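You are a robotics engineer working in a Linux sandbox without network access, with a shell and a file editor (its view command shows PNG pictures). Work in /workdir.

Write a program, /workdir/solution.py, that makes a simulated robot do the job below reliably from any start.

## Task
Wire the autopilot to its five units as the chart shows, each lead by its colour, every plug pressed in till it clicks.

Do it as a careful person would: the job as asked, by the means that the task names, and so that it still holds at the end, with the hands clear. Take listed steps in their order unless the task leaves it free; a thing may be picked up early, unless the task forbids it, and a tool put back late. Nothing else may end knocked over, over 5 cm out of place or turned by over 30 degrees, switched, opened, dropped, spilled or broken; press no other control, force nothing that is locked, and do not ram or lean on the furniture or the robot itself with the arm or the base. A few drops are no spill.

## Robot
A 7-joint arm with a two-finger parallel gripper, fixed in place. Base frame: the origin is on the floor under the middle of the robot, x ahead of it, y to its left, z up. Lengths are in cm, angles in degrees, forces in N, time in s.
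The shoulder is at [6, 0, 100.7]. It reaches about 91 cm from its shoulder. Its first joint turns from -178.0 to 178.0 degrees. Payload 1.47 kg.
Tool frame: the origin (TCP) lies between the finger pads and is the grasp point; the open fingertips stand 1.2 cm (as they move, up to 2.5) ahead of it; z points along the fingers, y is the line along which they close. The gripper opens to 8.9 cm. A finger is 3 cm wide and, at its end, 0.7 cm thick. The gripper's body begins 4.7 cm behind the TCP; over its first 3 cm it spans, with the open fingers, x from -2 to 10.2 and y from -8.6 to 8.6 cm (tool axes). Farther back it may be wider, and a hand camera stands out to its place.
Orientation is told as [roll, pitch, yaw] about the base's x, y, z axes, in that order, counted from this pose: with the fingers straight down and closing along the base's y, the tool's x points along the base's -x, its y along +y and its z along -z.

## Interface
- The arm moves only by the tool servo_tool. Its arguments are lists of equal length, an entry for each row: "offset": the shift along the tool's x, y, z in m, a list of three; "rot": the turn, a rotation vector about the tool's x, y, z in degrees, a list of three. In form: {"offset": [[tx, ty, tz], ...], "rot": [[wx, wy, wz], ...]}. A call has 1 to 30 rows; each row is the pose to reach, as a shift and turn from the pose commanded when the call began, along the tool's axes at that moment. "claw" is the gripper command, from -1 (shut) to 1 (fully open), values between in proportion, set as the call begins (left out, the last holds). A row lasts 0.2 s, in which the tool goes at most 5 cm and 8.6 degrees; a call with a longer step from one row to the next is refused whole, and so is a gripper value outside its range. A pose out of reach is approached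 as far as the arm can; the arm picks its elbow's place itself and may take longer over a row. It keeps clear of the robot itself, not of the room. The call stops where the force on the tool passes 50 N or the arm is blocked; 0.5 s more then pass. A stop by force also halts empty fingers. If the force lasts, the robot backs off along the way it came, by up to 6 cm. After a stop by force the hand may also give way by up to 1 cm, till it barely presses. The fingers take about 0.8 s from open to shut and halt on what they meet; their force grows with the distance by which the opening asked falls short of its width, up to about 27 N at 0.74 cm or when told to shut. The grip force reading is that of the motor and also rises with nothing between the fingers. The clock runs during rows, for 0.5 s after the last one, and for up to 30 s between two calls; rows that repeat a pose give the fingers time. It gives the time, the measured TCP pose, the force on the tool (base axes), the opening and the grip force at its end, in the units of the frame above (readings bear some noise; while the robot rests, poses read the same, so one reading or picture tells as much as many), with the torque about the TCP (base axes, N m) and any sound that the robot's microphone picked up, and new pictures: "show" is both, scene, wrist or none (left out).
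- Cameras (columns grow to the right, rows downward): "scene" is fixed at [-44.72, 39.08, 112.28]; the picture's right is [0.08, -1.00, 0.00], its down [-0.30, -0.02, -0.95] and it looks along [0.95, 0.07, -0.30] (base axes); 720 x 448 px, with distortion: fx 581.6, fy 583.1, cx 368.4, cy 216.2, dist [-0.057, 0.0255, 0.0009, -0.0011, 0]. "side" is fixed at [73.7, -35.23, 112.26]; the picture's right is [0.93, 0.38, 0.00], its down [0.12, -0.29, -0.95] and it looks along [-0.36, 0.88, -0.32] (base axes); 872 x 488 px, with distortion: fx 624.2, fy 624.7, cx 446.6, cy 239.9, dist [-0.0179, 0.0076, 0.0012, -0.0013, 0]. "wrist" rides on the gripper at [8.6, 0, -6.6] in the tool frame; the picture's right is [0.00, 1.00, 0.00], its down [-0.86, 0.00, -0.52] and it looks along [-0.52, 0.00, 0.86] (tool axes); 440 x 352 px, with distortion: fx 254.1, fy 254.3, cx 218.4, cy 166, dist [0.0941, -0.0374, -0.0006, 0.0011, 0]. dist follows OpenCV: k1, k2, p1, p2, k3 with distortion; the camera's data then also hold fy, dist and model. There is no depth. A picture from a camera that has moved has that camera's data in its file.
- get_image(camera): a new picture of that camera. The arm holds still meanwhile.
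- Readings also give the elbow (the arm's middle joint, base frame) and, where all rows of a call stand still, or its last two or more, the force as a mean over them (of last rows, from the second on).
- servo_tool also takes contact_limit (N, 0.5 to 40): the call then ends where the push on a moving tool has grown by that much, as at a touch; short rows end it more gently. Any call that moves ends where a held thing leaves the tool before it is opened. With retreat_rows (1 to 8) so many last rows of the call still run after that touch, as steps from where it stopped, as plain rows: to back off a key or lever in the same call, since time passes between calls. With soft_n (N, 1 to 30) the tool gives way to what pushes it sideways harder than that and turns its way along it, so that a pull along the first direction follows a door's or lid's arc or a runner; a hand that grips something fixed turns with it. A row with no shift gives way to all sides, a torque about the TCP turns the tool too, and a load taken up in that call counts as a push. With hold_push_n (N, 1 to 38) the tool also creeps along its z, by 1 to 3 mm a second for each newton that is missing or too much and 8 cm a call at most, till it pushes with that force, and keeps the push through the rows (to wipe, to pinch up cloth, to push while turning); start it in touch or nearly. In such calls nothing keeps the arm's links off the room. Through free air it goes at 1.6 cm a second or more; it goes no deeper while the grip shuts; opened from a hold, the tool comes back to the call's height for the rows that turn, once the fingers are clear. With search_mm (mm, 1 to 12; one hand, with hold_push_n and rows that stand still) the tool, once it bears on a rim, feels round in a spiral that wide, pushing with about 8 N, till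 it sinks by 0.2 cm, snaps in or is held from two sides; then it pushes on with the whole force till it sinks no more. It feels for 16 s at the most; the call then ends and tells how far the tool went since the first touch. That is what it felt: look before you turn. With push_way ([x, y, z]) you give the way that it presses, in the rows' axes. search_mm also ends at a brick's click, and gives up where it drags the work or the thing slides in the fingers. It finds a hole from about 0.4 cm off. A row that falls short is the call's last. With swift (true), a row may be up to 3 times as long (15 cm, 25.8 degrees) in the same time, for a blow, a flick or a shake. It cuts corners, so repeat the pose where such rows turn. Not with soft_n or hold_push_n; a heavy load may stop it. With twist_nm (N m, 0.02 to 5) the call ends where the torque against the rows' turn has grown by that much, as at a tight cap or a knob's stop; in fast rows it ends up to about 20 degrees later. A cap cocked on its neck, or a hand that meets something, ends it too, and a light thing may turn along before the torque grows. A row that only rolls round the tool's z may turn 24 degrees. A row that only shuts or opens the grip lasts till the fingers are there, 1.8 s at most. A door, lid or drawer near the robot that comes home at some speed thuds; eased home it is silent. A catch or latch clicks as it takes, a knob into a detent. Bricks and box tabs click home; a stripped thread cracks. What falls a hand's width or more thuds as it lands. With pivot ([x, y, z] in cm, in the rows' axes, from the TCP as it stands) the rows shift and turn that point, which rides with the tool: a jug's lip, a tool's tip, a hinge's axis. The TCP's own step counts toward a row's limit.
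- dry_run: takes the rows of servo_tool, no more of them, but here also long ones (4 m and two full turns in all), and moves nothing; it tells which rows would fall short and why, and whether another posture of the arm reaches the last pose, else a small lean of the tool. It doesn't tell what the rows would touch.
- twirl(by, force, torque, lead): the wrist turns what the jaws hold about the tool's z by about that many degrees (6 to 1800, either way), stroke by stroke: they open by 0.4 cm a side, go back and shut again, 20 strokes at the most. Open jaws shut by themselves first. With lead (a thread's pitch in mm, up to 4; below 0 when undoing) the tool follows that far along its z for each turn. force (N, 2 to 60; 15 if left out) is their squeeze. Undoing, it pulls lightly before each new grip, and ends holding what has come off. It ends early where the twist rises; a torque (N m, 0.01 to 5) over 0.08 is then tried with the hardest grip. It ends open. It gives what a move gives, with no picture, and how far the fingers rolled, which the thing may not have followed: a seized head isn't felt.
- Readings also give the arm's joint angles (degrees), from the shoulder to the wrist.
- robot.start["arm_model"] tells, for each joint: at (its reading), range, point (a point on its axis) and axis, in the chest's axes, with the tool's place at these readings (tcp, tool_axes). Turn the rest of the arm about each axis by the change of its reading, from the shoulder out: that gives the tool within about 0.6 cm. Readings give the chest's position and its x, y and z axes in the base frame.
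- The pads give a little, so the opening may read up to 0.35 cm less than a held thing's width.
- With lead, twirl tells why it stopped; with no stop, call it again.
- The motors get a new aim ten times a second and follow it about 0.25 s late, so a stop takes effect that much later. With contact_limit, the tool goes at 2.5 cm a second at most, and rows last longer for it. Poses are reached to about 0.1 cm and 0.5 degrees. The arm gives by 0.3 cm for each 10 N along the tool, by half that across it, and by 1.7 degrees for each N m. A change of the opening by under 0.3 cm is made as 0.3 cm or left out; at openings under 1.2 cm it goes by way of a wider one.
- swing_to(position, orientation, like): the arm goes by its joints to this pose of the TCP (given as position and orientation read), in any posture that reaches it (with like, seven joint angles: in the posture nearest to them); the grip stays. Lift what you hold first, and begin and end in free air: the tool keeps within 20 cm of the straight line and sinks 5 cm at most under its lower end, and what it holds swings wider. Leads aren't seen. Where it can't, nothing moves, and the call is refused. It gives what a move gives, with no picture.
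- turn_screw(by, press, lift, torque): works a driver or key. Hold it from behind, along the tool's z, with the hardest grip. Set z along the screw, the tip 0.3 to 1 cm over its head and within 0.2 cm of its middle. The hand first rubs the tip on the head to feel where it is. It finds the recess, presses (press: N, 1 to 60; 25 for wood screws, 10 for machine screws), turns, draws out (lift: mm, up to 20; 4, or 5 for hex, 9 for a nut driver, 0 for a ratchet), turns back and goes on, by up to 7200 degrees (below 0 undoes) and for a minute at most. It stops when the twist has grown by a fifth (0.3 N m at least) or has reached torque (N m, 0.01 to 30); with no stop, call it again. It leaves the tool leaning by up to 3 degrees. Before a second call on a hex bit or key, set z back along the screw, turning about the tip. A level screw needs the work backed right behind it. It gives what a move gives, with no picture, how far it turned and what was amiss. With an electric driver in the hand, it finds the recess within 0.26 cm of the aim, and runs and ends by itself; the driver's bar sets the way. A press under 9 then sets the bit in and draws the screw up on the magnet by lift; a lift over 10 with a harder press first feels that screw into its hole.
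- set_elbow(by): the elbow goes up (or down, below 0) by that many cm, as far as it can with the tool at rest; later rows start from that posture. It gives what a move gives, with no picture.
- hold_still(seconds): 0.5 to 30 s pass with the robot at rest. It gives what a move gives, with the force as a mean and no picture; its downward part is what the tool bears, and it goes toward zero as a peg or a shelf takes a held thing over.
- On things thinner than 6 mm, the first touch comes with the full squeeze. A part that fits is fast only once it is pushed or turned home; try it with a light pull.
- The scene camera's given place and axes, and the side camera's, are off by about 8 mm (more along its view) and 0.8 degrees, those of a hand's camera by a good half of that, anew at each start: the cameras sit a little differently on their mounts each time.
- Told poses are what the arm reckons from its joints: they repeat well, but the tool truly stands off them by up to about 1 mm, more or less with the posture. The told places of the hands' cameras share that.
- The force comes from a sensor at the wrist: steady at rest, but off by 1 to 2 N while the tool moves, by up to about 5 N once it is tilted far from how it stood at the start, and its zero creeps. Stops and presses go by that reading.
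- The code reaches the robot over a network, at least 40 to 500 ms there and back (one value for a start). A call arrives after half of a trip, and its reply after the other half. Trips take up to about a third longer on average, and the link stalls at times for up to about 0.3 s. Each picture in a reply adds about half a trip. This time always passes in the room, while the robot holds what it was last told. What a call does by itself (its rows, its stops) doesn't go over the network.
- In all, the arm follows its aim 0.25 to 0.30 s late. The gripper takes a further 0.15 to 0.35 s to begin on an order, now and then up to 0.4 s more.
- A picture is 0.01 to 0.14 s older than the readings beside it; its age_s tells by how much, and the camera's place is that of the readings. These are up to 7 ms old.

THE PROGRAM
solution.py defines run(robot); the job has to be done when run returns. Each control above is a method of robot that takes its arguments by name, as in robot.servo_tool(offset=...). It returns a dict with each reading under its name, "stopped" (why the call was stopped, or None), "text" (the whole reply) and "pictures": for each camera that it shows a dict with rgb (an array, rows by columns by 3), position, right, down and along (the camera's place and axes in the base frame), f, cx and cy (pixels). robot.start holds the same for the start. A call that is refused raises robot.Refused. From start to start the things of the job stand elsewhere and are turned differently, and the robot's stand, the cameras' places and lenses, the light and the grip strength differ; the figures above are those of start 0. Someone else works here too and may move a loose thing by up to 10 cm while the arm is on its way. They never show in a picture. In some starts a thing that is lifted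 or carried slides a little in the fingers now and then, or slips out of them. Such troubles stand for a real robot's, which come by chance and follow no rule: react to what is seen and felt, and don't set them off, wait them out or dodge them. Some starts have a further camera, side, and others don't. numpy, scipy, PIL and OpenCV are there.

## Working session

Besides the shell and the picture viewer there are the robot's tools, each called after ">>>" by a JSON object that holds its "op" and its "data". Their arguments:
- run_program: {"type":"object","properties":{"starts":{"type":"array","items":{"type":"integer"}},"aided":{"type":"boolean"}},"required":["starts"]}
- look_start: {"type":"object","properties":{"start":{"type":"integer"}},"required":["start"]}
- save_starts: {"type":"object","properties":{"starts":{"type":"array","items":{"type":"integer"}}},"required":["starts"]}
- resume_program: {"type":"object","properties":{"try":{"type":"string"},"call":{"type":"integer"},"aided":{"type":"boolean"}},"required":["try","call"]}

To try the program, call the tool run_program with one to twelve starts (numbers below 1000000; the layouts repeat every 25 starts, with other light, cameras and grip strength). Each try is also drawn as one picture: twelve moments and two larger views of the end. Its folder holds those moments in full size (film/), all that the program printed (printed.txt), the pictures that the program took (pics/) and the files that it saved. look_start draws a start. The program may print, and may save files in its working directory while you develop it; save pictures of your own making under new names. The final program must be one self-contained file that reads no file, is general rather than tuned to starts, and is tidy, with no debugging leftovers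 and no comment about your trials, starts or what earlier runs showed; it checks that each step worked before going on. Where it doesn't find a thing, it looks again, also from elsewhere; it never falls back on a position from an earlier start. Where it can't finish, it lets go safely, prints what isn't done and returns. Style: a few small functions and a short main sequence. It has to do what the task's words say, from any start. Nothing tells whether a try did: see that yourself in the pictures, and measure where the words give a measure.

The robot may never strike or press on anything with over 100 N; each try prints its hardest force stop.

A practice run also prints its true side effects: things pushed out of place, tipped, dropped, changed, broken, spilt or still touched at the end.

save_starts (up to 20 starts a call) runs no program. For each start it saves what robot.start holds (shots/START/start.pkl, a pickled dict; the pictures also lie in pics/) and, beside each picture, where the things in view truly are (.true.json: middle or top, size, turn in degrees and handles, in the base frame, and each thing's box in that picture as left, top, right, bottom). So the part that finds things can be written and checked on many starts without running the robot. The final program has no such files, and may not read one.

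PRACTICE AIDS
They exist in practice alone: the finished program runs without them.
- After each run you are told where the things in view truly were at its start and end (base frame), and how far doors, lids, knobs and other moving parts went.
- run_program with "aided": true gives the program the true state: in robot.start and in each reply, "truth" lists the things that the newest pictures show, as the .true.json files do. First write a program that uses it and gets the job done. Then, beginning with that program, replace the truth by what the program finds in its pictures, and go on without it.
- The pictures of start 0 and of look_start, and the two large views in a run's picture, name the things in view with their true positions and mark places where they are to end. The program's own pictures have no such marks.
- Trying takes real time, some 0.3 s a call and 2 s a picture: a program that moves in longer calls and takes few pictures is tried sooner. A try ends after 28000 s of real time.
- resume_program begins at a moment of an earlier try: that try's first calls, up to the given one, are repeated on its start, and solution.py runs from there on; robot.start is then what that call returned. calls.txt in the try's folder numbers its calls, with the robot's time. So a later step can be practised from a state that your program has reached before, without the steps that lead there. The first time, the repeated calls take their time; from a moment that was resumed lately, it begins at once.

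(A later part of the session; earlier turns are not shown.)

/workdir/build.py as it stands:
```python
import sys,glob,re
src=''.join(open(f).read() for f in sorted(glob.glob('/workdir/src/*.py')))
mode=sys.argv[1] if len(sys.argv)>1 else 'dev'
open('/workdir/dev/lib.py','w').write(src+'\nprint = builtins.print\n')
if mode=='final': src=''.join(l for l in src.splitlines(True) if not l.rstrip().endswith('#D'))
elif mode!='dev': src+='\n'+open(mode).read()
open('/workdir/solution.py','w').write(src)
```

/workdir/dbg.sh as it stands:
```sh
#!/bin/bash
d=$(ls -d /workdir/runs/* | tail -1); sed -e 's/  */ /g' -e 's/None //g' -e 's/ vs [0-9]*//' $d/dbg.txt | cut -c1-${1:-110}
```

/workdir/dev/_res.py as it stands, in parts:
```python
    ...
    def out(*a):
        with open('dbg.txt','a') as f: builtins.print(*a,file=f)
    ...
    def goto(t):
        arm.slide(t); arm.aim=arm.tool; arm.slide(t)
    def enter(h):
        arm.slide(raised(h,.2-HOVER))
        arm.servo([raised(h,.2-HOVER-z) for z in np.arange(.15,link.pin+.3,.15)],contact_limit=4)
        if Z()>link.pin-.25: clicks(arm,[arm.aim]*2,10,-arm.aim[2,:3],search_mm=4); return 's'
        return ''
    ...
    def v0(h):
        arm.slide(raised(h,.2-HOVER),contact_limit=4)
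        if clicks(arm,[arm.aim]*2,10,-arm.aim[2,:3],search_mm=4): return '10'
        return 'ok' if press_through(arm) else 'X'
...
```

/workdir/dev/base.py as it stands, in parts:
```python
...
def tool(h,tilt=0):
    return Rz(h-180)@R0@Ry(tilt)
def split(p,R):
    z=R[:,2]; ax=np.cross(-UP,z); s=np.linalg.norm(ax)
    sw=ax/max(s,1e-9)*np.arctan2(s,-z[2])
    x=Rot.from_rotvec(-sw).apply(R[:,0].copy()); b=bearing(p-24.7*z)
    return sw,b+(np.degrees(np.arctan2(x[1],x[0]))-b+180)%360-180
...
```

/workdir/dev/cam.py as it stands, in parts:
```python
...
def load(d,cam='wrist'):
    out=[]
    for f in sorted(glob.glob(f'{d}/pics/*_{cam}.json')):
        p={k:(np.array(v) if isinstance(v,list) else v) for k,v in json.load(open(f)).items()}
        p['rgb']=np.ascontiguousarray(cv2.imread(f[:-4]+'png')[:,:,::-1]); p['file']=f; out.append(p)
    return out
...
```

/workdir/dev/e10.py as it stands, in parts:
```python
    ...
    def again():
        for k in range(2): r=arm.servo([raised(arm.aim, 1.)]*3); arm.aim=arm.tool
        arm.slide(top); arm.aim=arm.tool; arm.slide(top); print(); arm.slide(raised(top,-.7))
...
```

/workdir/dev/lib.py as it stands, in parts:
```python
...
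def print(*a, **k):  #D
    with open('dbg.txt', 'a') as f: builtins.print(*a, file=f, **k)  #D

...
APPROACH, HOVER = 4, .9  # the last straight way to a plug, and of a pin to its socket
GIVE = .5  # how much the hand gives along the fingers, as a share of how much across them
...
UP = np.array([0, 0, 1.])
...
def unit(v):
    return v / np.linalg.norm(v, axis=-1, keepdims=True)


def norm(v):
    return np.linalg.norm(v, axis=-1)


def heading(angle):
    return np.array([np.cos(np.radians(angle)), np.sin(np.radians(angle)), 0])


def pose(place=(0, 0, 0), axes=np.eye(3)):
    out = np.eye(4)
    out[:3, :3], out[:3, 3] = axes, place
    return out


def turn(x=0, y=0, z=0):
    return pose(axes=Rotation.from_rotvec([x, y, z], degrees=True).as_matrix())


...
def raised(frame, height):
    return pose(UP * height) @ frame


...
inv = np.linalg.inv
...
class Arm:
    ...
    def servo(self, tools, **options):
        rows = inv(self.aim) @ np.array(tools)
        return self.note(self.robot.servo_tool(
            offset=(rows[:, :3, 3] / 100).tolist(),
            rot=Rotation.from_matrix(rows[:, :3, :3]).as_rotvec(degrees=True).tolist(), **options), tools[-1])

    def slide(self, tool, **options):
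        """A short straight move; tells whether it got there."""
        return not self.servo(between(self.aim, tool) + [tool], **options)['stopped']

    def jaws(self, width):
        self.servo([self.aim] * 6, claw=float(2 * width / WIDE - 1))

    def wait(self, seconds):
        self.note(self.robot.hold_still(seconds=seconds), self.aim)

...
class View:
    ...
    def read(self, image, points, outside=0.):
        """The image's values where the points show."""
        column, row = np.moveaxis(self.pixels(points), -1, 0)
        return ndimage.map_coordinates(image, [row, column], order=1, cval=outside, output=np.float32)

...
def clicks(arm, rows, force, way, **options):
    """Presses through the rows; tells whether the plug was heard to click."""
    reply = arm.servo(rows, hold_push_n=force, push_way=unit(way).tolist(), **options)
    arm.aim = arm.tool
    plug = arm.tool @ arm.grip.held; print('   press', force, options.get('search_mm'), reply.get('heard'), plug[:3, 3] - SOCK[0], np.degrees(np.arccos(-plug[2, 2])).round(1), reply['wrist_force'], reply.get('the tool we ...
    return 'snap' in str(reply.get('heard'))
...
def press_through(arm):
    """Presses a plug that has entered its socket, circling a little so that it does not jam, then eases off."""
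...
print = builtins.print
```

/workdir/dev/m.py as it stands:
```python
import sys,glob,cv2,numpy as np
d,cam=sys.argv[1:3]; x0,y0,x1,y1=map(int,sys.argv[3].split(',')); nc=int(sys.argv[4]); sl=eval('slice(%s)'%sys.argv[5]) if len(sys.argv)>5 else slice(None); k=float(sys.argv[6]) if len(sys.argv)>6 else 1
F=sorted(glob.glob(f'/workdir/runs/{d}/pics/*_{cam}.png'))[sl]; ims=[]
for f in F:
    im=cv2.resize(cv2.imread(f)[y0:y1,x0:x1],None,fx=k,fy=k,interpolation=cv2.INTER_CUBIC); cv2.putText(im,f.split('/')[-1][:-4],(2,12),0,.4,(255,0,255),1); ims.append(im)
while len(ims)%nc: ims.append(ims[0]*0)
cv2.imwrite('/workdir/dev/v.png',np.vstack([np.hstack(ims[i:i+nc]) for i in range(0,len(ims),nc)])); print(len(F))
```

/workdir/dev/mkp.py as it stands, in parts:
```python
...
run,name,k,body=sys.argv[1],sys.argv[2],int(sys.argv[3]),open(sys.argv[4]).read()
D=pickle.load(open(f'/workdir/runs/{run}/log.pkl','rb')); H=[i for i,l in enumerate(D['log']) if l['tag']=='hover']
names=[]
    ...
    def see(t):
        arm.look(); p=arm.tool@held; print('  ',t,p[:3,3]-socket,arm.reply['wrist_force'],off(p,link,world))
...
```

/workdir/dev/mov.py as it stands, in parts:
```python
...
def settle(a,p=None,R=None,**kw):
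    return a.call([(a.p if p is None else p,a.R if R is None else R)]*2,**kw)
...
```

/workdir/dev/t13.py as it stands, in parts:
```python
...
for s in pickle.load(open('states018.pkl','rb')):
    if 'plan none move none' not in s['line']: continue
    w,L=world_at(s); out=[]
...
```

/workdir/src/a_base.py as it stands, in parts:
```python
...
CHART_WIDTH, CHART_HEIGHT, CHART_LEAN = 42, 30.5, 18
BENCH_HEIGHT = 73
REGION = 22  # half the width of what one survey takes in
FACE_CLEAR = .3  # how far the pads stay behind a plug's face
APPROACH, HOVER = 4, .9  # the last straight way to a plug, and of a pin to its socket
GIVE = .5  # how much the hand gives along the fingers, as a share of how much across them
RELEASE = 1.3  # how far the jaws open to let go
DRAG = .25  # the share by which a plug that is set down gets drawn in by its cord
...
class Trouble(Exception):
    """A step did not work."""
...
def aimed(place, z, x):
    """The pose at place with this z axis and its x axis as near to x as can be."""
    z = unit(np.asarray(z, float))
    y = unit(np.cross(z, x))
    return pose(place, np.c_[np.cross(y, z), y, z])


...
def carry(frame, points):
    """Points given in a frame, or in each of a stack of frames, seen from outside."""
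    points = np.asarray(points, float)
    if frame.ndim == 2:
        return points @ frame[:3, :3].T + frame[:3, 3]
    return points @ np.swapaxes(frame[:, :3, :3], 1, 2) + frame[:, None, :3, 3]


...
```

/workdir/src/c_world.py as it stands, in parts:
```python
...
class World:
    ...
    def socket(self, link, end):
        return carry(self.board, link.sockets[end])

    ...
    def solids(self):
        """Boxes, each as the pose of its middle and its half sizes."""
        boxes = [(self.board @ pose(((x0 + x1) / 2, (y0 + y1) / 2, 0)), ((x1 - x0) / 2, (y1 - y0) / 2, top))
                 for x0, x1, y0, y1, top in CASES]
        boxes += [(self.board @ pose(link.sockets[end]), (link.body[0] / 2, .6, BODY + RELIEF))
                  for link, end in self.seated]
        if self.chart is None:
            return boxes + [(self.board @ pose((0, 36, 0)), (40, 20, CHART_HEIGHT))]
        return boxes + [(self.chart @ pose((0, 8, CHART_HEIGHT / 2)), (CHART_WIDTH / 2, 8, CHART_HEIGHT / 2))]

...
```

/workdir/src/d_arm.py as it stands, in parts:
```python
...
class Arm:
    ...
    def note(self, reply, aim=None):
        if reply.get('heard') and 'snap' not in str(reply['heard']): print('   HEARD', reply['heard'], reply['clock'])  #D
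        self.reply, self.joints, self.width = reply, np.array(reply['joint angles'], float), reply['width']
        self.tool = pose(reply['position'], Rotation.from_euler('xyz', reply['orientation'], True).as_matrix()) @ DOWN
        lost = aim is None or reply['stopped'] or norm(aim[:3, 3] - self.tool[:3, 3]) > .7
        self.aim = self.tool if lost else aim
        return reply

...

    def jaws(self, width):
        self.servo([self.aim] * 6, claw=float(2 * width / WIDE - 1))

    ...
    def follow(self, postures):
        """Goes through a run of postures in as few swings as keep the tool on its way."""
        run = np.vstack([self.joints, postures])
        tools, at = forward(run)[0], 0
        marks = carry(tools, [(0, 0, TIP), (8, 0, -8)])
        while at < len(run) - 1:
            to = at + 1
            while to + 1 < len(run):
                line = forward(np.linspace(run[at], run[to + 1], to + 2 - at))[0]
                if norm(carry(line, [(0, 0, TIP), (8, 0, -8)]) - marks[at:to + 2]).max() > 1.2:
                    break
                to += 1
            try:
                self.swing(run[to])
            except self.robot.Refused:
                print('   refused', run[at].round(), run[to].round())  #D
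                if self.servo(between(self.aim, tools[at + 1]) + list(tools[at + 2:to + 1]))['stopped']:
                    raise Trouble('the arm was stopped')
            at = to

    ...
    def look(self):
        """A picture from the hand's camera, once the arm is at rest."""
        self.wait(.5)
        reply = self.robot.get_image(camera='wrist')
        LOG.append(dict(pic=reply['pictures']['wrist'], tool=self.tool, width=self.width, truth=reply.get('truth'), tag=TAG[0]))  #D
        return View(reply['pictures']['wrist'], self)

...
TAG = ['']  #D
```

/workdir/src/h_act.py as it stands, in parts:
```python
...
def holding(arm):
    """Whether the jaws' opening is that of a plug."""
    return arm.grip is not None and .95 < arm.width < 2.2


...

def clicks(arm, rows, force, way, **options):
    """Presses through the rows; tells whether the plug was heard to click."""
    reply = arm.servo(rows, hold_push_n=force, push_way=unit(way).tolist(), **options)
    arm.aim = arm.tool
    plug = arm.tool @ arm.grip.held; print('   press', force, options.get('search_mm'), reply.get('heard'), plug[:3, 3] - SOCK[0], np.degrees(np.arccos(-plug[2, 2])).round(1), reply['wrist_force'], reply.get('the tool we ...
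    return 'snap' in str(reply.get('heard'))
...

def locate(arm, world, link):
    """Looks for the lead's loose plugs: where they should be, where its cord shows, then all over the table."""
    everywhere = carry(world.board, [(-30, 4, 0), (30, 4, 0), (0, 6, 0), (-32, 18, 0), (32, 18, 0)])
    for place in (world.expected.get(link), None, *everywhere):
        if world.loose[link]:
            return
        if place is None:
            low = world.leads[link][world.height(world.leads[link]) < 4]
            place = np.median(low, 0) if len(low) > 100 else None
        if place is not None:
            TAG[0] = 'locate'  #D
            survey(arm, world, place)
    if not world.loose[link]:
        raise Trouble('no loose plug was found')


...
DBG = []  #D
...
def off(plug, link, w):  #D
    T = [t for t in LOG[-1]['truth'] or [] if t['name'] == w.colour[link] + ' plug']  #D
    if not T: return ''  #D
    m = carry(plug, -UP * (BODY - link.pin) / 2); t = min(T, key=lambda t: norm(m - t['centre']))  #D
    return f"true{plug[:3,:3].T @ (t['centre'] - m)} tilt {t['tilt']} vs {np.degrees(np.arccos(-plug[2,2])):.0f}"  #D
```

>>> {"op": "resume_program", "data": {"try": "031_start223", "call": 95}}

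```text
start 223: the program ran to its end; ended at 438 s after 106 calls; force stops 0; side effects: ap yellow lead a is still touched; picture: runs/034_start223/film.png
truly, at the start (base frame, cm): red lead middle [15.2, 34.8, 73.3]; red plug middle [21.0, 27.9, 73.6], turned -126.0 degrees; red plug middle [23.6, 31.4, 73.6], turned -126.0 degrees; blue lead middle [17.6, 44.1, 73.3]; blue plug middle [23.3, 37.2, 73.6], turned -126.0 degrees; blue plug middle [25.9, 40.7, 73.6], turned -126.0 degrees; yellow lead middle [39.8, 51.3, 73.3]; yellow plug middle [39.2, 42.2, 73.6], turned -170.0 degrees; yellow plug middle [43.5, 42.9, 73.6], turned -170.0 degrees; green lead middle [71.1, -1.2, 73.3]; green plug middle [61.9, -0.1, 73.6], turned 70.0 degrees; green plug middle [63.5, 4.0, 73.6], turned 70.0 degrees; white lead middle [64.4, -12.7, 73.3]; white plug middle [56.6, -7.9, 73.6], turned 45.0 degrees; white plug middle [59.7, -4.8, 73.6], turned 45.0 degrees; wiring chart middle [64.8, 26.3, 87.5], turned -39.0 degrees
truly, at the end (base frame, cm): red lead middle [15.2, 34.8, 73.3]; red plug middle [21.0, 27.9, 73.6], turned -126.0 degrees; red plug middle [23.6, 31.4, 73.6], turned -126.0 degrees; blue lead middle [17.6, 44.1, 73.3]; blue plug middle [23.3, 37.2, 73.6], turned -126.0 degrees; yellow lead middle [51.9, 23.2, 79.6]; yellow plug middle [47.4, 22.1, 78.2], turned 135.0 degrees; yellow plug middle [43.8, 18.8, 76.9], turned 105.0 degrees; green lead middle [71.1, -1.2, 73.3]; green plug middle [61.9, -0.1, 73.6], turned 70.0 degrees; green plug middle [63.5, 4.0, 73.6], turned 70.0 degrees; white lead middle [64.4, -12.7, 73.3]; white plug middle [56.6, -7.9, 73.6], turned 45.0 degrees; white plug middle [59.7, -4.8, 73.6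], turned 45.0 degrees; wiring chart middle [64.8, 26.3, 87.5], turned -39.0 degrees
```

```bash
cd /workdir && ./dbg.sh 300
```

```text
e [ 0. 0.9 -0.7 0.9] ok s20 ok(9) s20
lost {0: ['ok', 'ok'], 1: ['s20', 'sX'], 3: ['ok(9)'], 4: ['s20']}
```

```bash
cd /workdir && python3 - <<'E'
s=open('dev/p2.txt').read()
s=s.replace("arm.slide(raised(arm.aim,link.pin+HOVER)); goto(hover); ok='X' not in (v4,v0,v3)[k](hover)",
"ok=(lambda:rock(20,8),lambda:press_through(arm),lambda:rock(24,12))[k](); rec.append(k+1 if ok else 0)")
s=s.replace("home=raised(hover","""def rock(f,amp):
    P=pose(socket-.3*UP)
    rows=[P@turn(*(amp*min(r/20,1)*heading(50*r)))@inv(P)@arm.aim for r in range(28)]+[arm.aim]*2
    return clicks(arm,rows,f,way())|clicks(arm,[arm.aim]*6,4,way())
def v5(h):
    s=enter(h); return s+('ok' if rock(20,5) else 'X')
def v6(h):
    arm.wait(.6); f0=F(); s=enter(h)
    for k in range(2):
        d=(F()-f0)*(1,1,0)*.02
        if clicks(arm,[pose(d)@arm.aim]*5,6,way()): return s+'6'
    return s+('ok' if rock(20,5) else 'X')
rec=[]
home=raised(hover""")
s=s.replace("if not ok: out('lost',res); return","if not ok: out('lost',res,rec); return")
s=s.replace("*[res[v][-1] for v in VARS])","*[res[v][-1] for v in VARS],rec); rec.clear()")
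s=s.replace("ok=v0(hover)!='X'","ok='X' not in v6(hover); out('first',ok)")
open('dev/p2.txt','w').write(s)
E
sed -e 's/NT/8/' -e 's/VARS/(0,3,4,5,6)/g' dev/p2.txt > dev/p.txt; python3 dev/mkp.py 031_start221 b0 0 dev/p.txt
```

```text
call 213 438.2 s get_image
```

>>> {"op": "resume_program", "data": {"try": "031_start221", "call": 213}}

```text
start 221: the program crashed; ended at 601 s after 56 calls; force stops 0; side effects: ap blue lead a is still touched; picture: runs/035_start221/film.png
truly, at the start (base frame, cm): red lead middle [15.1, 41.5, 73.3]; red plug middle [20.8, 34.5, 73.6], turned -127.0 degrees; red plug middle [23.4, 38.0, 73.6], turned -127.0 degrees; blue lead middle [20.6, 50.1, 73.3]; blue plug middle [25.2, 42.4, 73.6], turned -135.0 degrees; blue plug middle [28.3, 45.5, 73.6], turned -135.0 degrees; yellow lead middle [37.7, 56.3, 73.3]; yellow plug middle [42.6, 48.5, 73.6], turned -133.0 degrees; yellow plug middle [45.7, 51.7, 73.6], turned -133.0 degrees; green lead middle [73.0, 0.8, 73.3]; green plug middle [64.8, 5.0, 73.6], turned 49.0 degrees; green plug middle [67.7, 8.4, 73.6], turned 49.0 degrees; white lead middle [67.7, -2.8, 73.3]; white plug middle [59.0, 0.0, 73.6], turned 58.0 degrees; white plug middle [61.3, 3.8, 73.6], turned 58.0 degrees
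truly, at the end (base frame, cm): red lead middle [15.1, 41.5, 73.3]; red plug middle [20.8, 34.5, 73.6], turned -127.0 degrees; red plug middle [23.4, 38.0, 73.6], turned -127.0 degrees; blue lead middle [29.8, 39.0, 79.7]; blue plug middle [35.6, 38.3, 77.1], turned -45.0 degrees; blue plug middle [23.0, 46.8, 73.8], turned 27.0 degrees; yellow lead middle [45.9, 30.1, 84.7]; yellow plug middle [43.7, 25.2, 76.9], turned 135.0 degrees; yellow plug middle [48.0, 29.6, 76.9], turned 134.0 degrees; green lead middle [73.0, 0.8, 73.3]; green plug middle [64.8, 5.0, 73.6], turned 49.0 degrees; green plug middle [67.7, 8.4, 73.6], turned 49.0 degrees; white lead middle [67.7, -2.8, 73.3]; white plug middle [59.0, 0.0, 73.6], turned 58.0 degrees; white plug middle [61.3, 3.8, 73.6], turned 58.0 degrees; wiring chart middle [67.5, 29.5, 87.5], turned -46.0 degrees
Traceback (most recent call last):
  File "solution.py", line 1496, in run
    ok=(lambda:rock(20,8),lambda:press_through(arm),lambda:rock(24,12))[k](); rec.append(k+1 if ok else 0)
  File "solution.py", line 1496, in <lambda>
    ok=(lambda:rock(20,8),lambda:press_through(arm),lambda:rock(24,12))[k](); rec.append(k+1 if ok else 0)
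                                                           ~~~~^^^^^^^
  File "solution.py", line 1479, in rock
    return clicks(arm,rows,f,way())|clicks(arm,[arm.aim]*6,4,way())
           ~~~~~~^^^^^^^^^^^^^^^^^^
  File "solution.py", line 1254, in clicks
    reply = arm.servo(rows, hold_push_n=force, push_way=unit(way).tolist(), **options)
  File "solution.py", line 375, in servo
    return self.note(self.robot.servo_tool(
                     ~~~~~~~~~~~~~~~~~~~~~^
Refused: row 19 steps farther than a row can; nothing moved
```

```bash
cd /workdir && ./dbg.sh 300
```

```text
first True
```

```bash
cd /workdir && cat > dev/p3.txt <<'E'
way=lambda:-arm.aim[2,:3]*(1,1,GIVE)
print('tool',arm.tool[:3,:3].round(2).tolist(),'held',held[:3,3])
see('hover')
arm.slide(raised(hover,.2-HOVER),contact_limit=4); see('low')
clicks(arm,[arm.aim]*2,10,-arm.aim[2,:3],search_mm=4); see('searched'); print(arm.reply['moment'])
for f in (14,20,20,26):
    r=clicks(arm,[arm.aim]*6,f,way()); see('p'); print(arm.reply['moment'])
    if r: break
E
python3 dev/mkp.py 031_start221 b0 0 dev/p3.txt; grep -A12 '^blue 0' runs/031_start221/dbg.txt | grep -e press -e hover | head -4
```

```text
call 213 438.2 s get_image
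   hover 1.73 true[ 0.01 -0.06  0.07] tilt 0 vs 0
   press 10 4 None [0.16 0.27 0.41] 0.7 [-4.5, -4.1, 7.4] [0.18, 0.31, -0.35] 
   press 20 None None [ 1.49  1.57 -1.22] 0.3 [3.2, 2.6, 19.9] None 
   press 26 None None [ 1.77  1.77 -1.46] 0.2 [4.0, 3.0, 24.8] None 
```

>>> {"op": "resume_program", "data": {"try": "031_start221", "call": 213, "aided": true}}

```text
start 221: the program ran to its end; ended at 468 s after 14 calls; force stops 0; side effects: ap blue lead a is still touched; picture: runs/036_start221/film.png
truly, at the start (base frame, cm): red lead middle [15.1, 41.5, 73.3]; red plug middle [20.8, 34.5, 73.6], turned -127.0 degrees; red plug middle [23.4, 38.0, 73.6], turned -127.0 degrees; blue lead middle [20.6, 50.1, 73.3]; blue plug middle [25.2, 42.4, 73.6], turned -135.0 degrees; blue plug middle [28.3, 45.5, 73.6], turned -135.0 degrees; yellow lead middle [37.7, 56.3, 73.3]; yellow plug middle [42.6, 48.5, 73.6], turned -133.0 degrees; yellow plug middle [45.7, 51.7, 73.6], turned -133.0 degrees; green lead middle [73.0, 0.8, 73.3]; green plug middle [64.8, 5.0, 73.6], turned 49.0 degrees; green plug middle [67.7, 8.4, 73.6], turned 49.0 degrees; white lead middle [67.7, -2.8, 73.3]; white plug middle [59.0, 0.0, 73.6], turned 58.0 degrees; white plug middle [61.3, 3.8, 73.6], turned 58.0 degrees
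truly, at the end (base frame, cm): red lead middle [15.1, 41.5, 73.3]; red plug middle [20.8, 34.5, 73.6], turned -127.0 degrees; red plug middle [23.4, 38.0, 73.6], turned -127.0 degrees; blue lead middle [27.3, 36.7, 77.7]; blue plug middle [34.7, 37.6, 76.7], turned -44.0 degrees; blue plug middle [22.8, 46.7, 73.7], turned 14.0 degrees; yellow lead middle [45.9, 30.1, 84.7]; yellow plug middle [43.7, 25.2, 76.9], turned 135.0 degrees; yellow plug middle [48.0, 29.6, 76.9], turned 134.0 degrees; green lead middle [73.0, 0.8, 73.3]; green plug middle [64.8, 5.0, 73.6], turned 49.0 degrees; green plug middle [67.7, 8.4, 73.6], turned 49.0 degrees; white lead middle [67.7, -2.8, 73.3]; white plug middle [59.0, 0.0, 73.6], turned 58.0 degrees; white plug middle [61.3, 3.8, 73.6], turned 58.0 degrees; wiring chart middle [67.5, 29.5, 87.5], turned -46.0 degrees
```

```bash
cd /workdir && ./dbg.sh 200; python3 dev/m.py $(ls runs | tail -1) wrist 130,130,310,300 7 0,7 1.3
```

```text
tool [[0.61, 0.71, -0.35], [0.62, -0.71, -0.35], [-0.5, -0.0, -0.87]] held [-0.16 0.01 3.79]
 hover [0. 0. 1.8] [-0.2, 0.1, -0.1] true[ 0.07 -0.06 0.08] tilt 1
 low [ 0. -0.03 1.09] [-0.4, -0.1, -0.1] true[ 0.09 -0.08 0.07] tilt 1
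 press 10 4 [-0.32 -0.15 0.45] 2.3 [0.3, -4.7, 9.3] [-0.22, -0.03, -0.35] 
 searched [-0.32 -0.15 0.45] [0.5, -4.8, 9.3] true[0.16 0. 0.02] tilt 4
[-0.33, 0.08, 0.08]
 press 14 [-0.32 -0.15 0.44] 2.5 [-0.1, -5.8, 12.1] 
 p [-0.32 -0.15 0.44] [-0.1, -5.7, 12.3] true[0.15 0. 0.02] tilt 4
[-0.39, 0.1, 0.1]
 press 20 snap [-0.21 -0.08 0.05] 2.7 [-1.3, -7.3, 13.9] 
 p [-0.2 -0.08 0.05] [-1.3, -7.3, 14.0] true[ 0.16 -0.03 0.02] tilt 2
[-0.48, 0.26, 0.13]
6
```

View /workdir/dev/v.png

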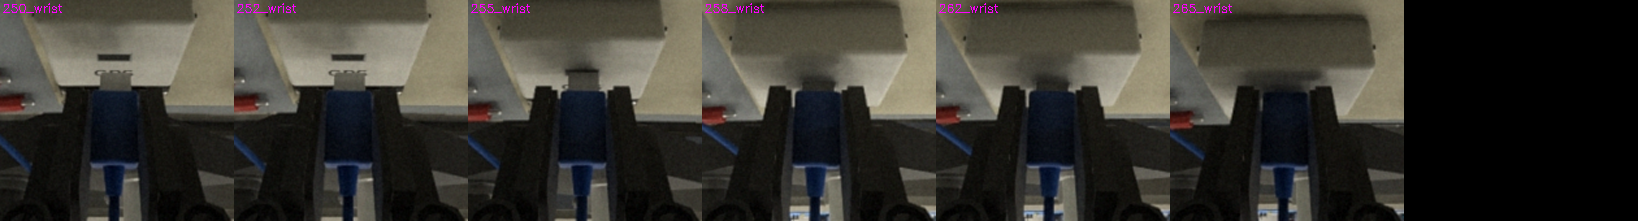

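```bash
cd /workdir && python3 - <<'E'
s=open('dev/p2.txt').read()
s=s.replace("(lambda:rock(20,8),lambda:press_through(arm),lambda:rock(24,12))","(lambda:null((8,14,20,20,26))!='X',lambda:rock(20,5),lambda:rock(24,8))")
s=s.replace("""    arm.wait(.6); f0=F(); s=enter(h)
    for f in (8,14,20,20,26):
        d=(F()-f0)*(1,1,0)*.02
        if clicks(arm,[pose(d)@arm.aim]*6,f,way()): clicks(arm,[arm.aim]*6,4,way()); return s+str(f)
    return s+('4' if clicks(arm,[arm.aim]*6,4,way()) else 'X')
""","""    return enter(h)+null((8,14,20,20,26))
def null(fs):
    for f in fs:
        d=(F()-f0)*(1,1,0)*.02
        if clicks(arm,[pose(d)@arm.aim]*6,f,way()): clicks(arm,[arm.aim]*6,4,way()); return str(f)
    return '4' if clicks(arm,[arm.aim]*6,4,way()) else 'X'
arm.wait(.6); f0=F()
""")
s=s.replace("    arm.wait(.6); f0=F(); s=enter(h)\n    for k","    s=enter(h)\n    for k")
open('dev/p2.txt','w').write(s)
E
sed -e 's/NT/8/' -e 's/VARS/(1,3,4,5,6)/g' dev/p2.txt > dev/p.txt; python3 dev/mkp.py 031_start221 b0 0 dev/p.txt
```

```text
call 213 438.2 s get_image
```

>>> {"op": "resume_program", "data": {"try": "031_start221", "call": 213}}

```text
start 221: the program ran to its end; ended at 602 s after 62 calls; force stops 0; side effects: ap blue lead a is still touched; picture: runs/037_start221/film.png
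truly, at the start (base frame, cm): red lead middle [15.1, 41.5, 73.3]; red plug middle [20.8, 34.5, 73.6], turned -127.0 degrees; red plug middle [23.4, 38.0, 73.6], turned -127.0 degrees; blue lead middle [20.6, 50.1, 73.3]; blue plug middle [25.2, 42.4, 73.6], turned -135.0 degrees; blue plug middle [28.3, 45.5, 73.6], turned -135.0 degrees; yellow lead middle [37.7, 56.3, 73.3]; yellow plug middle [42.6, 48.5, 73.6], turned -133.0 degrees; yellow plug middle [45.7, 51.7, 73.6], turned -133.0 degrees; green lead middle [73.0, 0.8, 73.3]; green plug middle [64.8, 5.0, 73.6], turned 49.0 degrees; green plug middle [67.7, 8.4, 73.6], turned 49.0 degrees; white lead middle [67.7, -2.8, 73.3]; white plug middle [59.0, 0.0, 73.6], turned 58.0 degrees; white plug middle [61.3, 3.8, 73.6], turned 58.0 degrees
truly, at the end (base frame, cm): red lead middle [15.1, 41.5, 73.3]; red plug middle [20.8, 34.5, 73.6], turned -127.0 degrees; red plug middle [23.4, 38.0, 73.6], turned -127.0 degrees; blue lead middle [31.0, 40.4, 80.6]; blue plug middle [36.2, 38.7, 77.1], turned -45.0 degrees; blue plug middle [23.2, 46.9, 73.9], turned 38.0 degrees; yellow lead middle [45.9, 30.1, 84.7]; yellow plug middle [43.7, 25.2, 76.9], turned 135.0 degrees; yellow plug middle [48.0, 29.6, 76.9], turned 134.0 degrees; green lead middle [73.0, 0.8, 73.3]; green plug middle [64.8, 5.0, 73.6], turned 49.0 degrees; green plug middle [67.7, 8.4, 73.6], turned 49.0 degrees; white lead middle [67.7, -2.8, 73.3]; white plug middle [59.0, 0.0, 73.6], turned 58.0 degrees; white plug middle [61.3, 3.8, 73.6], turned 58.0 degrees; wiring chart middle [67.5, 29.5, 87.5], turned -46.0 degrees
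```

```bash
cd /workdir && ./dbg.sh 300
```

```text
first True
lost {1: ['s20'], 3: ['X(14)'], 4: ['sX'], 5: [], 6: []} [1, 0, 0, 0]
```

```bash
cd /workdir/dev && cat > t24.py <<'E'
from off import *
import re,os
R=[]
for f in sorted(glob.glob('/workdir/runs/03[01]_*')):
    H=[l['tool'] for l in pickle.load(open(f+'/log.pkl','rb'))['log'] if l['tag']=='hover']; k=-1; prev=None
    for l in open(f+'/dbg.txt'):
        if l.startswith('   hover'): k+=1; prev=None
        if l.startswith('   press'):
            v=[np.array(x.replace(',',' ').split(),float) for x in re.findall(r'\[([^\]]*)\]',l)[:2]]
            if l.split()[1]=='10': prev=v
            elif l.split()[1]=='20' and prev is not None and 'snap' in l:
                z=H[k][:3,2]; u=unit(z*(1,1,0)); dF=v[1]-prev[1]; dp=v[0]-prev[0]
                R.append((np.degrees(np.arcsin(-z[2])),dF@u,dF[2],dp@u,dp[2],prev[0]@u,prev[1]@u,v[0]@u,v[1]@u))
R=np.array(R)
for a,b in ((10,21),(21,36),(36,52),(52,65)):
    m=(R[:,0]>a)&(R[:,0]<=b); print(a,b,m.sum(),'dFu,dFz,dpu,dpz,p0u,F0u,p1u,F1u',np.median(R[m,1:],0).round(2),R[m,1].std().round(1))
E
python3 t24.py; cd ..; cat > dev/p4.txt <<'E'
import builtins
g=globals(); g['print']=lambda *a,**k:None
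def out(*a):
    with open('dbg.txt','a') as f: builtins.print(*a,file=f)
rng=np.random.default_rng(1); W=arm.width
P=lambda:(arm.tool@held)[:3,3]-socket
F=lambda:np.array(arm.reply['wrist_force'])
def goto(t):
    arm.slide(t); arm.aim=arm.tool; arm.slide(t)
PAT=[0*UP]+[.18*heading(a) for a in range(0,360,60)]+[.36*heading(a) for a in range(0,360,30)]
def enter(h,soft):
    for n,d in enumerate(PAT):
        t=pose(d)@raised(h,.15-HOVER); goto(t)
        arm.servo([raised(t,-z) for z in np.arange(.15,link.pin+.4,.15)],contact_limit=8,**(dict(soft_n=1.5) if soft else {}))
        if P()[2]<link.pin-.28: return f'{n}:z{P()[2]:.2f}f{norm((F()-f0)[:2]):.0f}'
        arm.slide(raised(arm.aim,.4))
    return 'NO'
def ease(give=1): return clicks(arm,[arm.aim]*6,4,-arm.aim[2,:3]*(1,1,give))
def push(give,fs=(20,26),null=0):
    for f in fs:
        d=(F()-f0)*(1,1,0)*null
        if clicks(arm,[pose(d)@arm.aim]*6,f,-arm.aim[2,:3]*(1,1,give)): s=f'{f}f{norm((F()-f0)[:2]):.0f}'; ease(give); return s
        if not null and ease(give): return f'{f}e'
    return 'e' if null and ease(give) else 'X'
def soft():
    for lim in (20,25):
        r=arm.servo([raised(arm.aim,-d) for d in np.linspace(0,P()[2]+1.1,16)[1:]],soft_n=2,contact_limit=lim); arm.aim=arm.tool
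        s=f'{lim}f{norm((F()-f0)[:2]):.0f}'
        if ('snap' in str(r.get('heard')))|ease(): return s
    return 'X'
V={'a':lambda h:enter(h,0)+' '+push(1),'b':lambda h:enter(h,1)+' '+push(1),'c':lambda h:enter(h,1)+' '+soft(),'d':lambda h:enter(h,1)+' '+push(.5),'e':lambda h:enter(h,1)+' '+push(1,(8,14,20,20,26),.02)}
arm.wait(.6); f0=F()
home=raised(hover,-link.pin-HOVER)
r=V['e'](hover); out('first',r); ok='X' not in r
for i in range(NT):
    e=rng.uniform(-1,1,4); line=[]
    for v in VARS:
        for k in range(3):
            if ok: break
            ok='X' not in (lambda:push(1,(8,14,20,20,26),.02),soft,lambda:push(.5))[k](); line.append(f'rec{k}{ok}')
        if not ok: out('lost',*line,P()); return
        arm.jaws(W+.8); arm.aim=arm.tool
        Q=home@held@pose(-1.3*UP); goto(Q@turn(y=4*e[0])@pose((.08*e[1],0,0))@inv(Q)@home); arm.jaws(0)
        arm.slide(raised(arm.aim,link.pin+HOVER)); h=pose((.1*e[2],.1*e[3],0))@hover
        r=V[v](h); line.append(v+'['+r+']'); ok='X' not in r
    out(e.round(1),*line)
E
sed -e 's/NT/6/' -e "s/VARS/'abcde'/g" dev/p4.txt > dev/p.txt; python3 dev/mkp.py 031_start221 b0 0 dev/p.txt
```

```text
10 21 76 dFu,dFz,dpu,dpz,p0u,F0u,p1u,F1u [-0.82 16.45  0.11 -0.61  0.01 -0.18  0.11 -1.14] 2.0
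21 36 26 dFu,dFz,dpu,dpz,p0u,F0u,p1u,F1u [ 1.29 14.8   0.02 -0.5   0.02 -0.35  0.04  0.74] 1.8
36 52 26 dFu,dFz,dpu,dpz,p0u,F0u,p1u,F1u [ 3.15 11.3  -0.   -0.52 -0.02 -0.75 -0.    2.25] 1.7
52 65 33 dFu,dFz,dpu,dpz,p0u,F0u,p1u,F1u [ 3.49 15.6  -0.04 -0.51  0.06  0.42  0.03  3.06] 2.8
call 213 438.2 s get_image
```

>>> {"op": "resume_program", "data": {"try": "031_start221", "call": 213}}

```text
start 221: the program ran to its end; ended at 622 s after 129 calls; force stops 0; side effects: none; picture: runs/038_start221/film.png
truly, at the start (base frame, cm): red lead middle [15.1, 41.5, 73.3]; red plug middle [20.8, 34.5, 73.6], turned -127.0 degrees; red plug middle [23.4, 38.0, 73.6], turned -127.0 degrees; blue lead middle [20.6, 50.1, 73.3]; blue plug middle [25.2, 42.4, 73.6], turned -135.0 degrees; blue plug middle [28.3, 45.5, 73.6], turned -135.0 degrees; yellow lead middle [37.7, 56.3, 73.3]; yellow plug middle [42.6, 48.5, 73.6], turned -133.0 degrees; yellow plug middle [45.7, 51.7, 73.6], turned -133.0 degrees; green lead middle [73.0, 0.8, 73.3]; green plug middle [64.8, 5.0, 73.6], turned 49.0 degrees; green plug middle [67.7, 8.4, 73.6], turned 49.0 degrees; white lead middle [67.7, -2.8, 73.3]; white plug middle [59.0, 0.0, 73.6], turned 58.0 degrees; white plug middle [61.3, 3.8, 73.6], turned 58.0 degrees
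truly, at the end (base frame, cm): red lead middle [15.1, 41.5, 73.3]; red plug middle [20.8, 34.5, 73.6], turned -127.0 degrees; red plug middle [23.4, 38.0, 73.6], turned -127.0 degrees; blue lead middle [26.1, 35.2, 75.8]; blue plug middle [35.2, 36.9, 76.8], turned -37.0 degrees; blue plug middle [22.8, 46.6, 73.7], turned 9.0 degrees; yellow lead middle [45.9, 30.1, 84.7]; yellow plug middle [43.7, 25.2, 76.9], turned 135.0 degrees; yellow plug middle [48.0, 29.6, 76.9], turned 134.0 degrees; green lead middle [73.0, 0.8, 73.3]; green plug middle [64.8, 5.0, 73.6], turned 49.0 degrees; green plug middle [67.7, 8.4, 73.6], turned 49.0 degrees; white lead middle [67.7, -2.8, 73.3]; white plug middle [59.0, 0.0, 73.6], turned 58.0 degrees; white plug middle [61.3, 3.8, 73.6], turned 58.0 degrees; wiring chart middle [67.5, 29.5, 87.5], turned -46.0 degrees
```

```bash
cd /workdir && ./dbg.sh 300
```

```text
first 2:z0.60f0 20f4
lost a[6:z0.58f1 20f5] b[1:z0.52f1 20f7] c[6:z0.57f1 20f0] d[1:z0.61f0 X] rec0False rec1False rec2False [ 1.35 1.56 -1.35]
```

```bash
cd /workdir && sed -i "s/lambda:push(.5))\[k\]/soft)[k]/" dev/p4.txt && sed -e 's/NT/7/' -e "s/VARS/'abce'/g" dev/p4.txt > dev/p.txt; python3 dev/mkp.py 031_start221 b0 0 dev/p.txt
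```

```text
call 213 438.2 s get_image
```

>>> {"op": "resume_program", "data": {"try": "031_start221", "call": 213}}

```text
start 221: the program ran to its end; ended at 567 s after 97 calls; force stops 0; side effects: ap blue lead a is still touched; picture: runs/039_start221/film.png
truly, at the start (base frame, cm): red lead middle [15.1, 41.5, 73.3]; red plug middle [20.8, 34.5, 73.6], turned -127.0 degrees; red plug middle [23.4, 38.0, 73.6], turned -127.0 degrees; blue lead middle [20.6, 50.1, 73.3]; blue plug middle [25.2, 42.4, 73.6], turned -135.0 degrees; blue plug middle [28.3, 45.5, 73.6], turned -135.0 degrees; yellow lead middle [37.7, 56.3, 73.3]; yellow plug middle [42.6, 48.5, 73.6], turned -133.0 degrees; yellow plug middle [45.7, 51.7, 73.6], turned -133.0 degrees; green lead middle [73.0, 0.8, 73.3]; green plug middle [64.8, 5.0, 73.6], turned 49.0 degrees; green plug middle [67.7, 8.4, 73.6], turned 49.0 degrees; white lead middle [67.7, -2.8, 73.3]; white plug middle [59.0, 0.0, 73.6], turned 58.0 degrees; white plug middle [61.3, 3.8, 73.6], turned 58.0 degrees
truly, at the end (base frame, cm): red lead middle [15.1, 41.5, 73.3]; red plug middle [20.8, 34.5, 73.6], turned -127.0 degrees; red plug middle [23.4, 38.0, 73.6], turned -127.0 degrees; blue lead middle [28.6, 38.4, 80.2]; blue plug middle [35.3, 37.6, 77.4], turned -44.0 degrees; blue plug middle [22.8, 46.9, 73.9], turned 19.0 degrees; yellow lead middle [45.9, 30.1, 84.7]; yellow plug middle [43.7, 25.2, 76.9], turned 135.0 degrees; yellow plug middle [48.0, 29.6, 76.9], turned 134.0 degrees; green lead middle [73.0, 0.8, 73.3]; green plug middle [64.8, 5.0, 73.6], turned 49.0 degrees; green plug middle [67.7, 8.4, 73.6], turned 49.0 degrees; white lead middle [67.7, -2.8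, 73.3]; white plug middle [59.0, 0.0, 73.6], turned 58.0 degrees; white plug middle [61.3, 3.8, 73.6], turned 58.0 degrees; wiring chart middle [67.5, 29.5, 87.5], turned -46.0 degrees
```

```bash
cd /workdir && ./dbg.sh 300; python3 dev/mkp.py 031_start223 y0 0 dev/p.txt
```

```text
first NO X
lost rec0False rec1False rec2False [0.51 0.05 0.22]
call 95 155.2 s get_image
```

>>> {"op": "resume_program", "data": {"try": "031_start223", "call": 95}}

```text
start 223: the program ran to its end; ended at 866 s after 421 calls; force stops 0; side effects: ap yellow lead a is still touched; picture: runs/040_start223/film.png
truly, at the start (base frame, cm): red lead middle [15.2, 34.8, 73.3]; red plug middle [21.0, 27.9, 73.6], turned -126.0 degrees; red plug middle [23.6, 31.4, 73.6], turned -126.0 degrees; blue lead middle [17.6, 44.1, 73.3]; blue plug middle [23.3, 37.2, 73.6], turned -126.0 degrees; blue plug middle [25.9, 40.7, 73.6], turned -126.0 degrees; yellow lead middle [39.8, 51.3, 73.3]; yellow plug middle [39.2, 42.2, 73.6], turned -170.0 degrees; yellow plug middle [43.5, 42.9, 73.6], turned -170.0 degrees; green lead middle [71.1, -1.2, 73.3]; green plug middle [61.9, -0.1, 73.6], turned 70.0 degrees; green plug middle [63.5, 4.0, 73.6], turned 70.0 degrees; white lead middle [64.4, -12.7, 73.3]; white plug middle [56.6, -7.9, 73.6], turned 45.0 degrees; white plug middle [59.7, -4.8, 73.6], turned 45.0 degrees; wiring chart middle [64.8, 26.3, 87.5], turned -39.0 degrees
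truly, at the end (base frame, cm): red lead middle [15.2, 34.8, 73.3]; red plug middle [21.0, 27.9, 73.6], turned -126.0 degrees; red plug middle [23.6, 31.4, 73.6], turned -126.0 degrees; blue lead middle [17.6, 44.1, 73.3]; blue plug middle [23.3, 37.2, 73.6], turned -126.0 degrees; yellow lead middle [52.4, 23.2, 78.6]; yellow plug middle [48.0, 22.6, 76.9], turned 135.0 degrees; yellow plug middle [44.1, 19.0, 76.8], turned 101.0 degrees; green lead middle [71.1, -1.2, 73.3]; green plug middle [61.9, -0.1, 73.6], turned 70.0 degrees; green plug middle [63.5, 4.0, 73.6], turned 70.0 degrees; white lead middle [64.4, -12.7, 73.3]; white plug middle [56.6, -7.9, 73.6], turned 45.0 degrees; white plug middle [59.7, -4.8, 73.6], turned 45.0 degrees; wiring chart middle [64.8, 26.3, 87.5], turned -39.0 degrees
```

```bash
cd /workdir && ./dbg.sh 300
```

```text
first 0:z0.58f0 20f7
[ 0. 0.9 -0.7 0.9] a[0:z0.55f2 20f8] b[0:z0.56f1 20f8] c[1:z0.71f1 25f2] e[0:z0.48f1 20f7]
[-0.4 -0.2 0.7 -0.2] a[0:z0.82f1 20f5] b[0:z0.57f1 26f9] c[0:z0.53f1 20f0] e[0:z0.84f0 20f5]
[ 0.1 -0.9 0.5 0.1] a[0:z0.64f0 20f9] b[4:z0.58f0 X] rec0True c[4:z0.54f1 20f2] e[0:z0.56f1 20f5]
[-0.3 0.6 -0.4 -0.1] a[0:z0.61f0 20f5] b[0:z0.53f1 20f6] c[0:z0.50f1 25f3] e[0:z0.65f2 26f4]
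[-0.7 -0.2 -0.6 -0.5] a[0:z0.72f1 20f6] b[0:z0.59f1 20f6] c[0:z0.48f1 20f2] e[5:z0.64f2 26f1]
[ 0.5 -0.4 -0. 1. ] a[0:z0.96f1 X] rec0False rec1True b[0:z0.70f1 X] rec0False rec1False rec2True c[0:z0.69f2 20f0] e[0:z0.91f0 26f7]
[ 0.9 0.4 0.1 -0.4] a[0:z0.56f1 X] rec0True b[0:z0.72f1 X] rec0False rec1True c[0:z0.55f1 25f1] e[0:z0.73f1 26f7]
```

```bash
cd /workdir && cp -r src src_bak_0820 && python3 - <<'E'
p='src/h_act.py'; s=open(p).read()
old=s[s.index("def clicks("):s.index("def locate(")]
new='''def bear_down(arm, depth, limit):
    """Lowers the hand, yielding sideways, till it pushes with this force; tells whether a click was heard."""
    rows = [raised(arm.aim, -drop) for drop in np.linspace(0, depth, 17)[1:]]
    reply = arm.servo(rows, soft_n=2, contact_limit=limit)
    return 'snap' in str(reply.get('heard'))


def feel_for_hole(arm, link, over):
    """Touches down beside the socket to feel its top, then round its middle till the pin sinks in.
    Lifting between the touches keeps the plug from turning in the fingers. Returns whether it clicked already."""
    rings = [radius * heading(angle) for radius, step in ((0, 360), (.17, 60), (.34, 30), (.51, 20))
             for angle in range(0, 360, step)]
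    heights = []
    for shift in [-.7 * unit(over[:3, 2] * (1, 1, 0))] + rings:
        if heights:
            arm.slide(raised(arm.aim, .5))
        arm.settle(pose(shift + UP * (heights[0] + .25 - over[2, 3] if heights else 0)) @ over)
        clicked = bear_down(arm, 1.6 if heights else HOVER + .7, 8)
        heights.append(arm.tool[2, 3])
        if not holding(arm) or abs(heights[0] - over[2, 3] + HOVER) > .65:
            print('   felt', np.array(heights) - over[2, 3] + HOVER)  #D
            raise Trouble('the plug has shifted in the fingers')
        if clicked or heights[-1] < np.median(heights[:-1] or heights) - .18:
            print('   felt', len(heights), np.array(heights)[[0, -1]] - over[2, 3] + HOVER, (arm.tool[:3, 3] - over[:3, 3])[:2], clicked)  #D
            return clicked
    print('   felt', np.array(heights) - over[2, 3] + HOVER)  #D
    raise Trouble('the pin did not find the hole')


def press_home(arm, world, link, end):
    """Lowers the held plug into its socket and presses till it clicks; else lifts it out again."""
    over = aimed(world.socket(link, end) + (link.pin + HOVER) * UP, -UP, (arm.aim @ arm.grip.held)[:3, 0]) @ inv(arm.grip.held)
    arm.slide(over)
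    TAG[0] = 'hover'; arm.look()  #D
    print('   hover', arm.width, off(arm.tool @ arm.grip.held, link, world))  #D
    try:
        clicked = feel_for_hole(arm, link, over)
        for force in (22, 25, 27, 29):
            if not clicked:
                clicked = bear_down(arm, 1.8, force)
                print('   press', force, clicked, arm.tool[:3, 3] - over[:3, 3] + (link.pin + HOVER) * UP, arm.reply['wrist_force'], str(arm.reply['stopped'])[:17])  #D
                clicked |= arm.ease_off()
        if not clicked:
            TAG[0] = 'failed'; arm.look(); print('   failed', off(arm.tool @ arm.grip.held, link, world))  #D
            raise Trouble('the plug did not click')
    except Trouble:
        arm.slide(raised(arm.aim, over[2, 3] - arm.aim[2, 3]))
        raise


'''
s=s.replace(old,new)
open(p,'w').write(s)

p='src/d_arm.py'; s=open(p).read()
s=s.replace('''    def jaws(self, width):''','''    def settle(self, tool):
        """A short move, with what it fell short by made good."""
        self.slide(tool)
        self.aim = self.tool
        self.slide(tool)

    def ease_off(self):
        """Lets a downward push drop to a light touch; tells whether a click was heard."""
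        reply = self.servo([self.aim] * 5, hold_push_n=3, push_way=(-self.aim[2, :3]).tolist())
        self.aim = self.tool
        return 'snap' in str(reply.get('heard'))

    def jaws(self, width):''')
s=s.replace('''            while to + 1 < len(run):
''','''            while to + 1 < len(run) and to - at < 12:
''')
s=s.replace("""        if reply.get('heard') and""","""        if 'passed its limit' in str(reply['stopped']): print('   FORCE', str(reply['stopped'])[38:52], reply['clock'], carry(inv(DBG[0].board), reply['position']).round() if DBG else '')  #D
        if reply.get('heard') and""")
open(p,'w').write(s)

p='src/c_world.py'; s=open(p).read()
s=s.replace('''        if self.chart is None:
''','''        boxes.append((self.board @ pose((0, BENCH_BACK + 50, 0)), (200, 50, 200)))
        if self.chart is None:
''')
open(p,'w').write(s)
p='src/a_base.py'; s=open(p).read()
s=s.replace("BENCH_HEIGHT = 73\n","BENCH_HEIGHT = 73\nBENCH_FRONT, BENCH_BACK = -11, 37  # its edges in the board's frame; the wall is right behind\n")
s=s.replace("GIVE = .5  # how much the hand gives along the fingers, as a share of how much across them\n","")
open(p,'w').write(s)
E
python3 build.py; for s in 217 221 222 224; do echo == $s; sed -n '/^blue 0/,/^green/p' runs/031_start$s/dbg.txt | grep -v -e '^   ready' -e '^   seats' -e press -e '^green' -e refused| sed -e 's/ t [0-9.]* n / n/' -e 's/ move none//' -e 's/the plug //' -e 's/ roll-*0//g' -e 's/ dip-*0//g' -e 's/  */ /g' | cut -c1-120 | grep -B5 -A1 -e 'HEARD' | head -16; done
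```

```text
== 217
 TROUBLE did not click t 646.3
 put none
blue 1 plan none move c9 g6 a-20B b1 w1.2 at[-9 2] y-151 dip28 roll25 rest[-34 5] y180 n53
 grip 1.22 [ 0. 0.17 -0.27] true[-0.01 -0.02 0.38] tilt 61 vs 70
 put c9 g6 a-20B b1 w1.2 at[-9 2] y-156 dip26 roll27 rest[-34 5] y180
 HEARD pop 715.5
 UNSEATED b0 3/1.2/0.19
== 221
 grip 1.68 [ 0.02 -0.03 -0. ] true[-0.03 0.02 0.15] tilt 90 vs 90
 then c17 g6 a55B b1 w1.7 at[-33 3] y157
 hover 1.73 true[-0.1 0.03 0.13] tilt 1 vs 0
 TROUBLE did not click t 731.1
 put c11 g6 a55B b1 w1.7 at[-33 3] y157 rest[-34 5] y180
 HEARD pop 744.2
 UNSEATED b0 3/1.2/0.19
== 222
 grip 1.68 [ 0.02 -0.03 -0.02] true[-0.11 0.01 0.26] tilt 87 vs 90
 then c14 g9 a45B b-1 w1.7 at[-29 10] y-170
 hover 1.72 true[-0.01 0.14 0.23] tilt 3 vs 0
 TROUBLE did not click t 689.9
 put c13 g9 a45B b-1 w1.7 at[-29 10] y-170 rest[-33 11] y160
 HEARD pop 706.1
blue 1 plan c7 g2 a60B b-1 w1.2 at[-29 11] y153 dip75 roll15 n59
== 224
 hover 1.72 true[ 0.2 -0.03 0.2 ] tilt 4 vs 0
blue 1 plan c23 g7 a55B b-1 w1.7 at[-32 18] y137 n63
 grip 1.72 [ 0.05 0.04 -0. ] true[-0.03 0.07 0.1 ] tilt 90 vs 90
 then c22 g7 a55B b-1 w1.7 at[-32 18] y136
 hover 1.72 true[ 0.03 -0.03 0.12] tilt 0 vs 0
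 HEARD pop, thud 1031.8
 UNSEATED b1 4/0.5/0.20
blue 1 plan none move c9 g5 a30B b1 w1.7 at[-11 13] y-46 dip39 roll12 rest[-33 11] y160 n70
 grip 1.48 [-0.27 -0.16 -0.28] true[-0.32 -0.43 -0.15] tilt 42 vs 49
 put c7 g5 a30B b1 w1.7 at[-11 13] y-48 dip39 roll13 rest[-33 11] y160
 HEARD pop 1122.1
 HEARD thud 1142.9
 UNSEATED b0 3/0.3/0.16
--
 TROUBLE is out of reach t 3202.4
 UNPLUG
```

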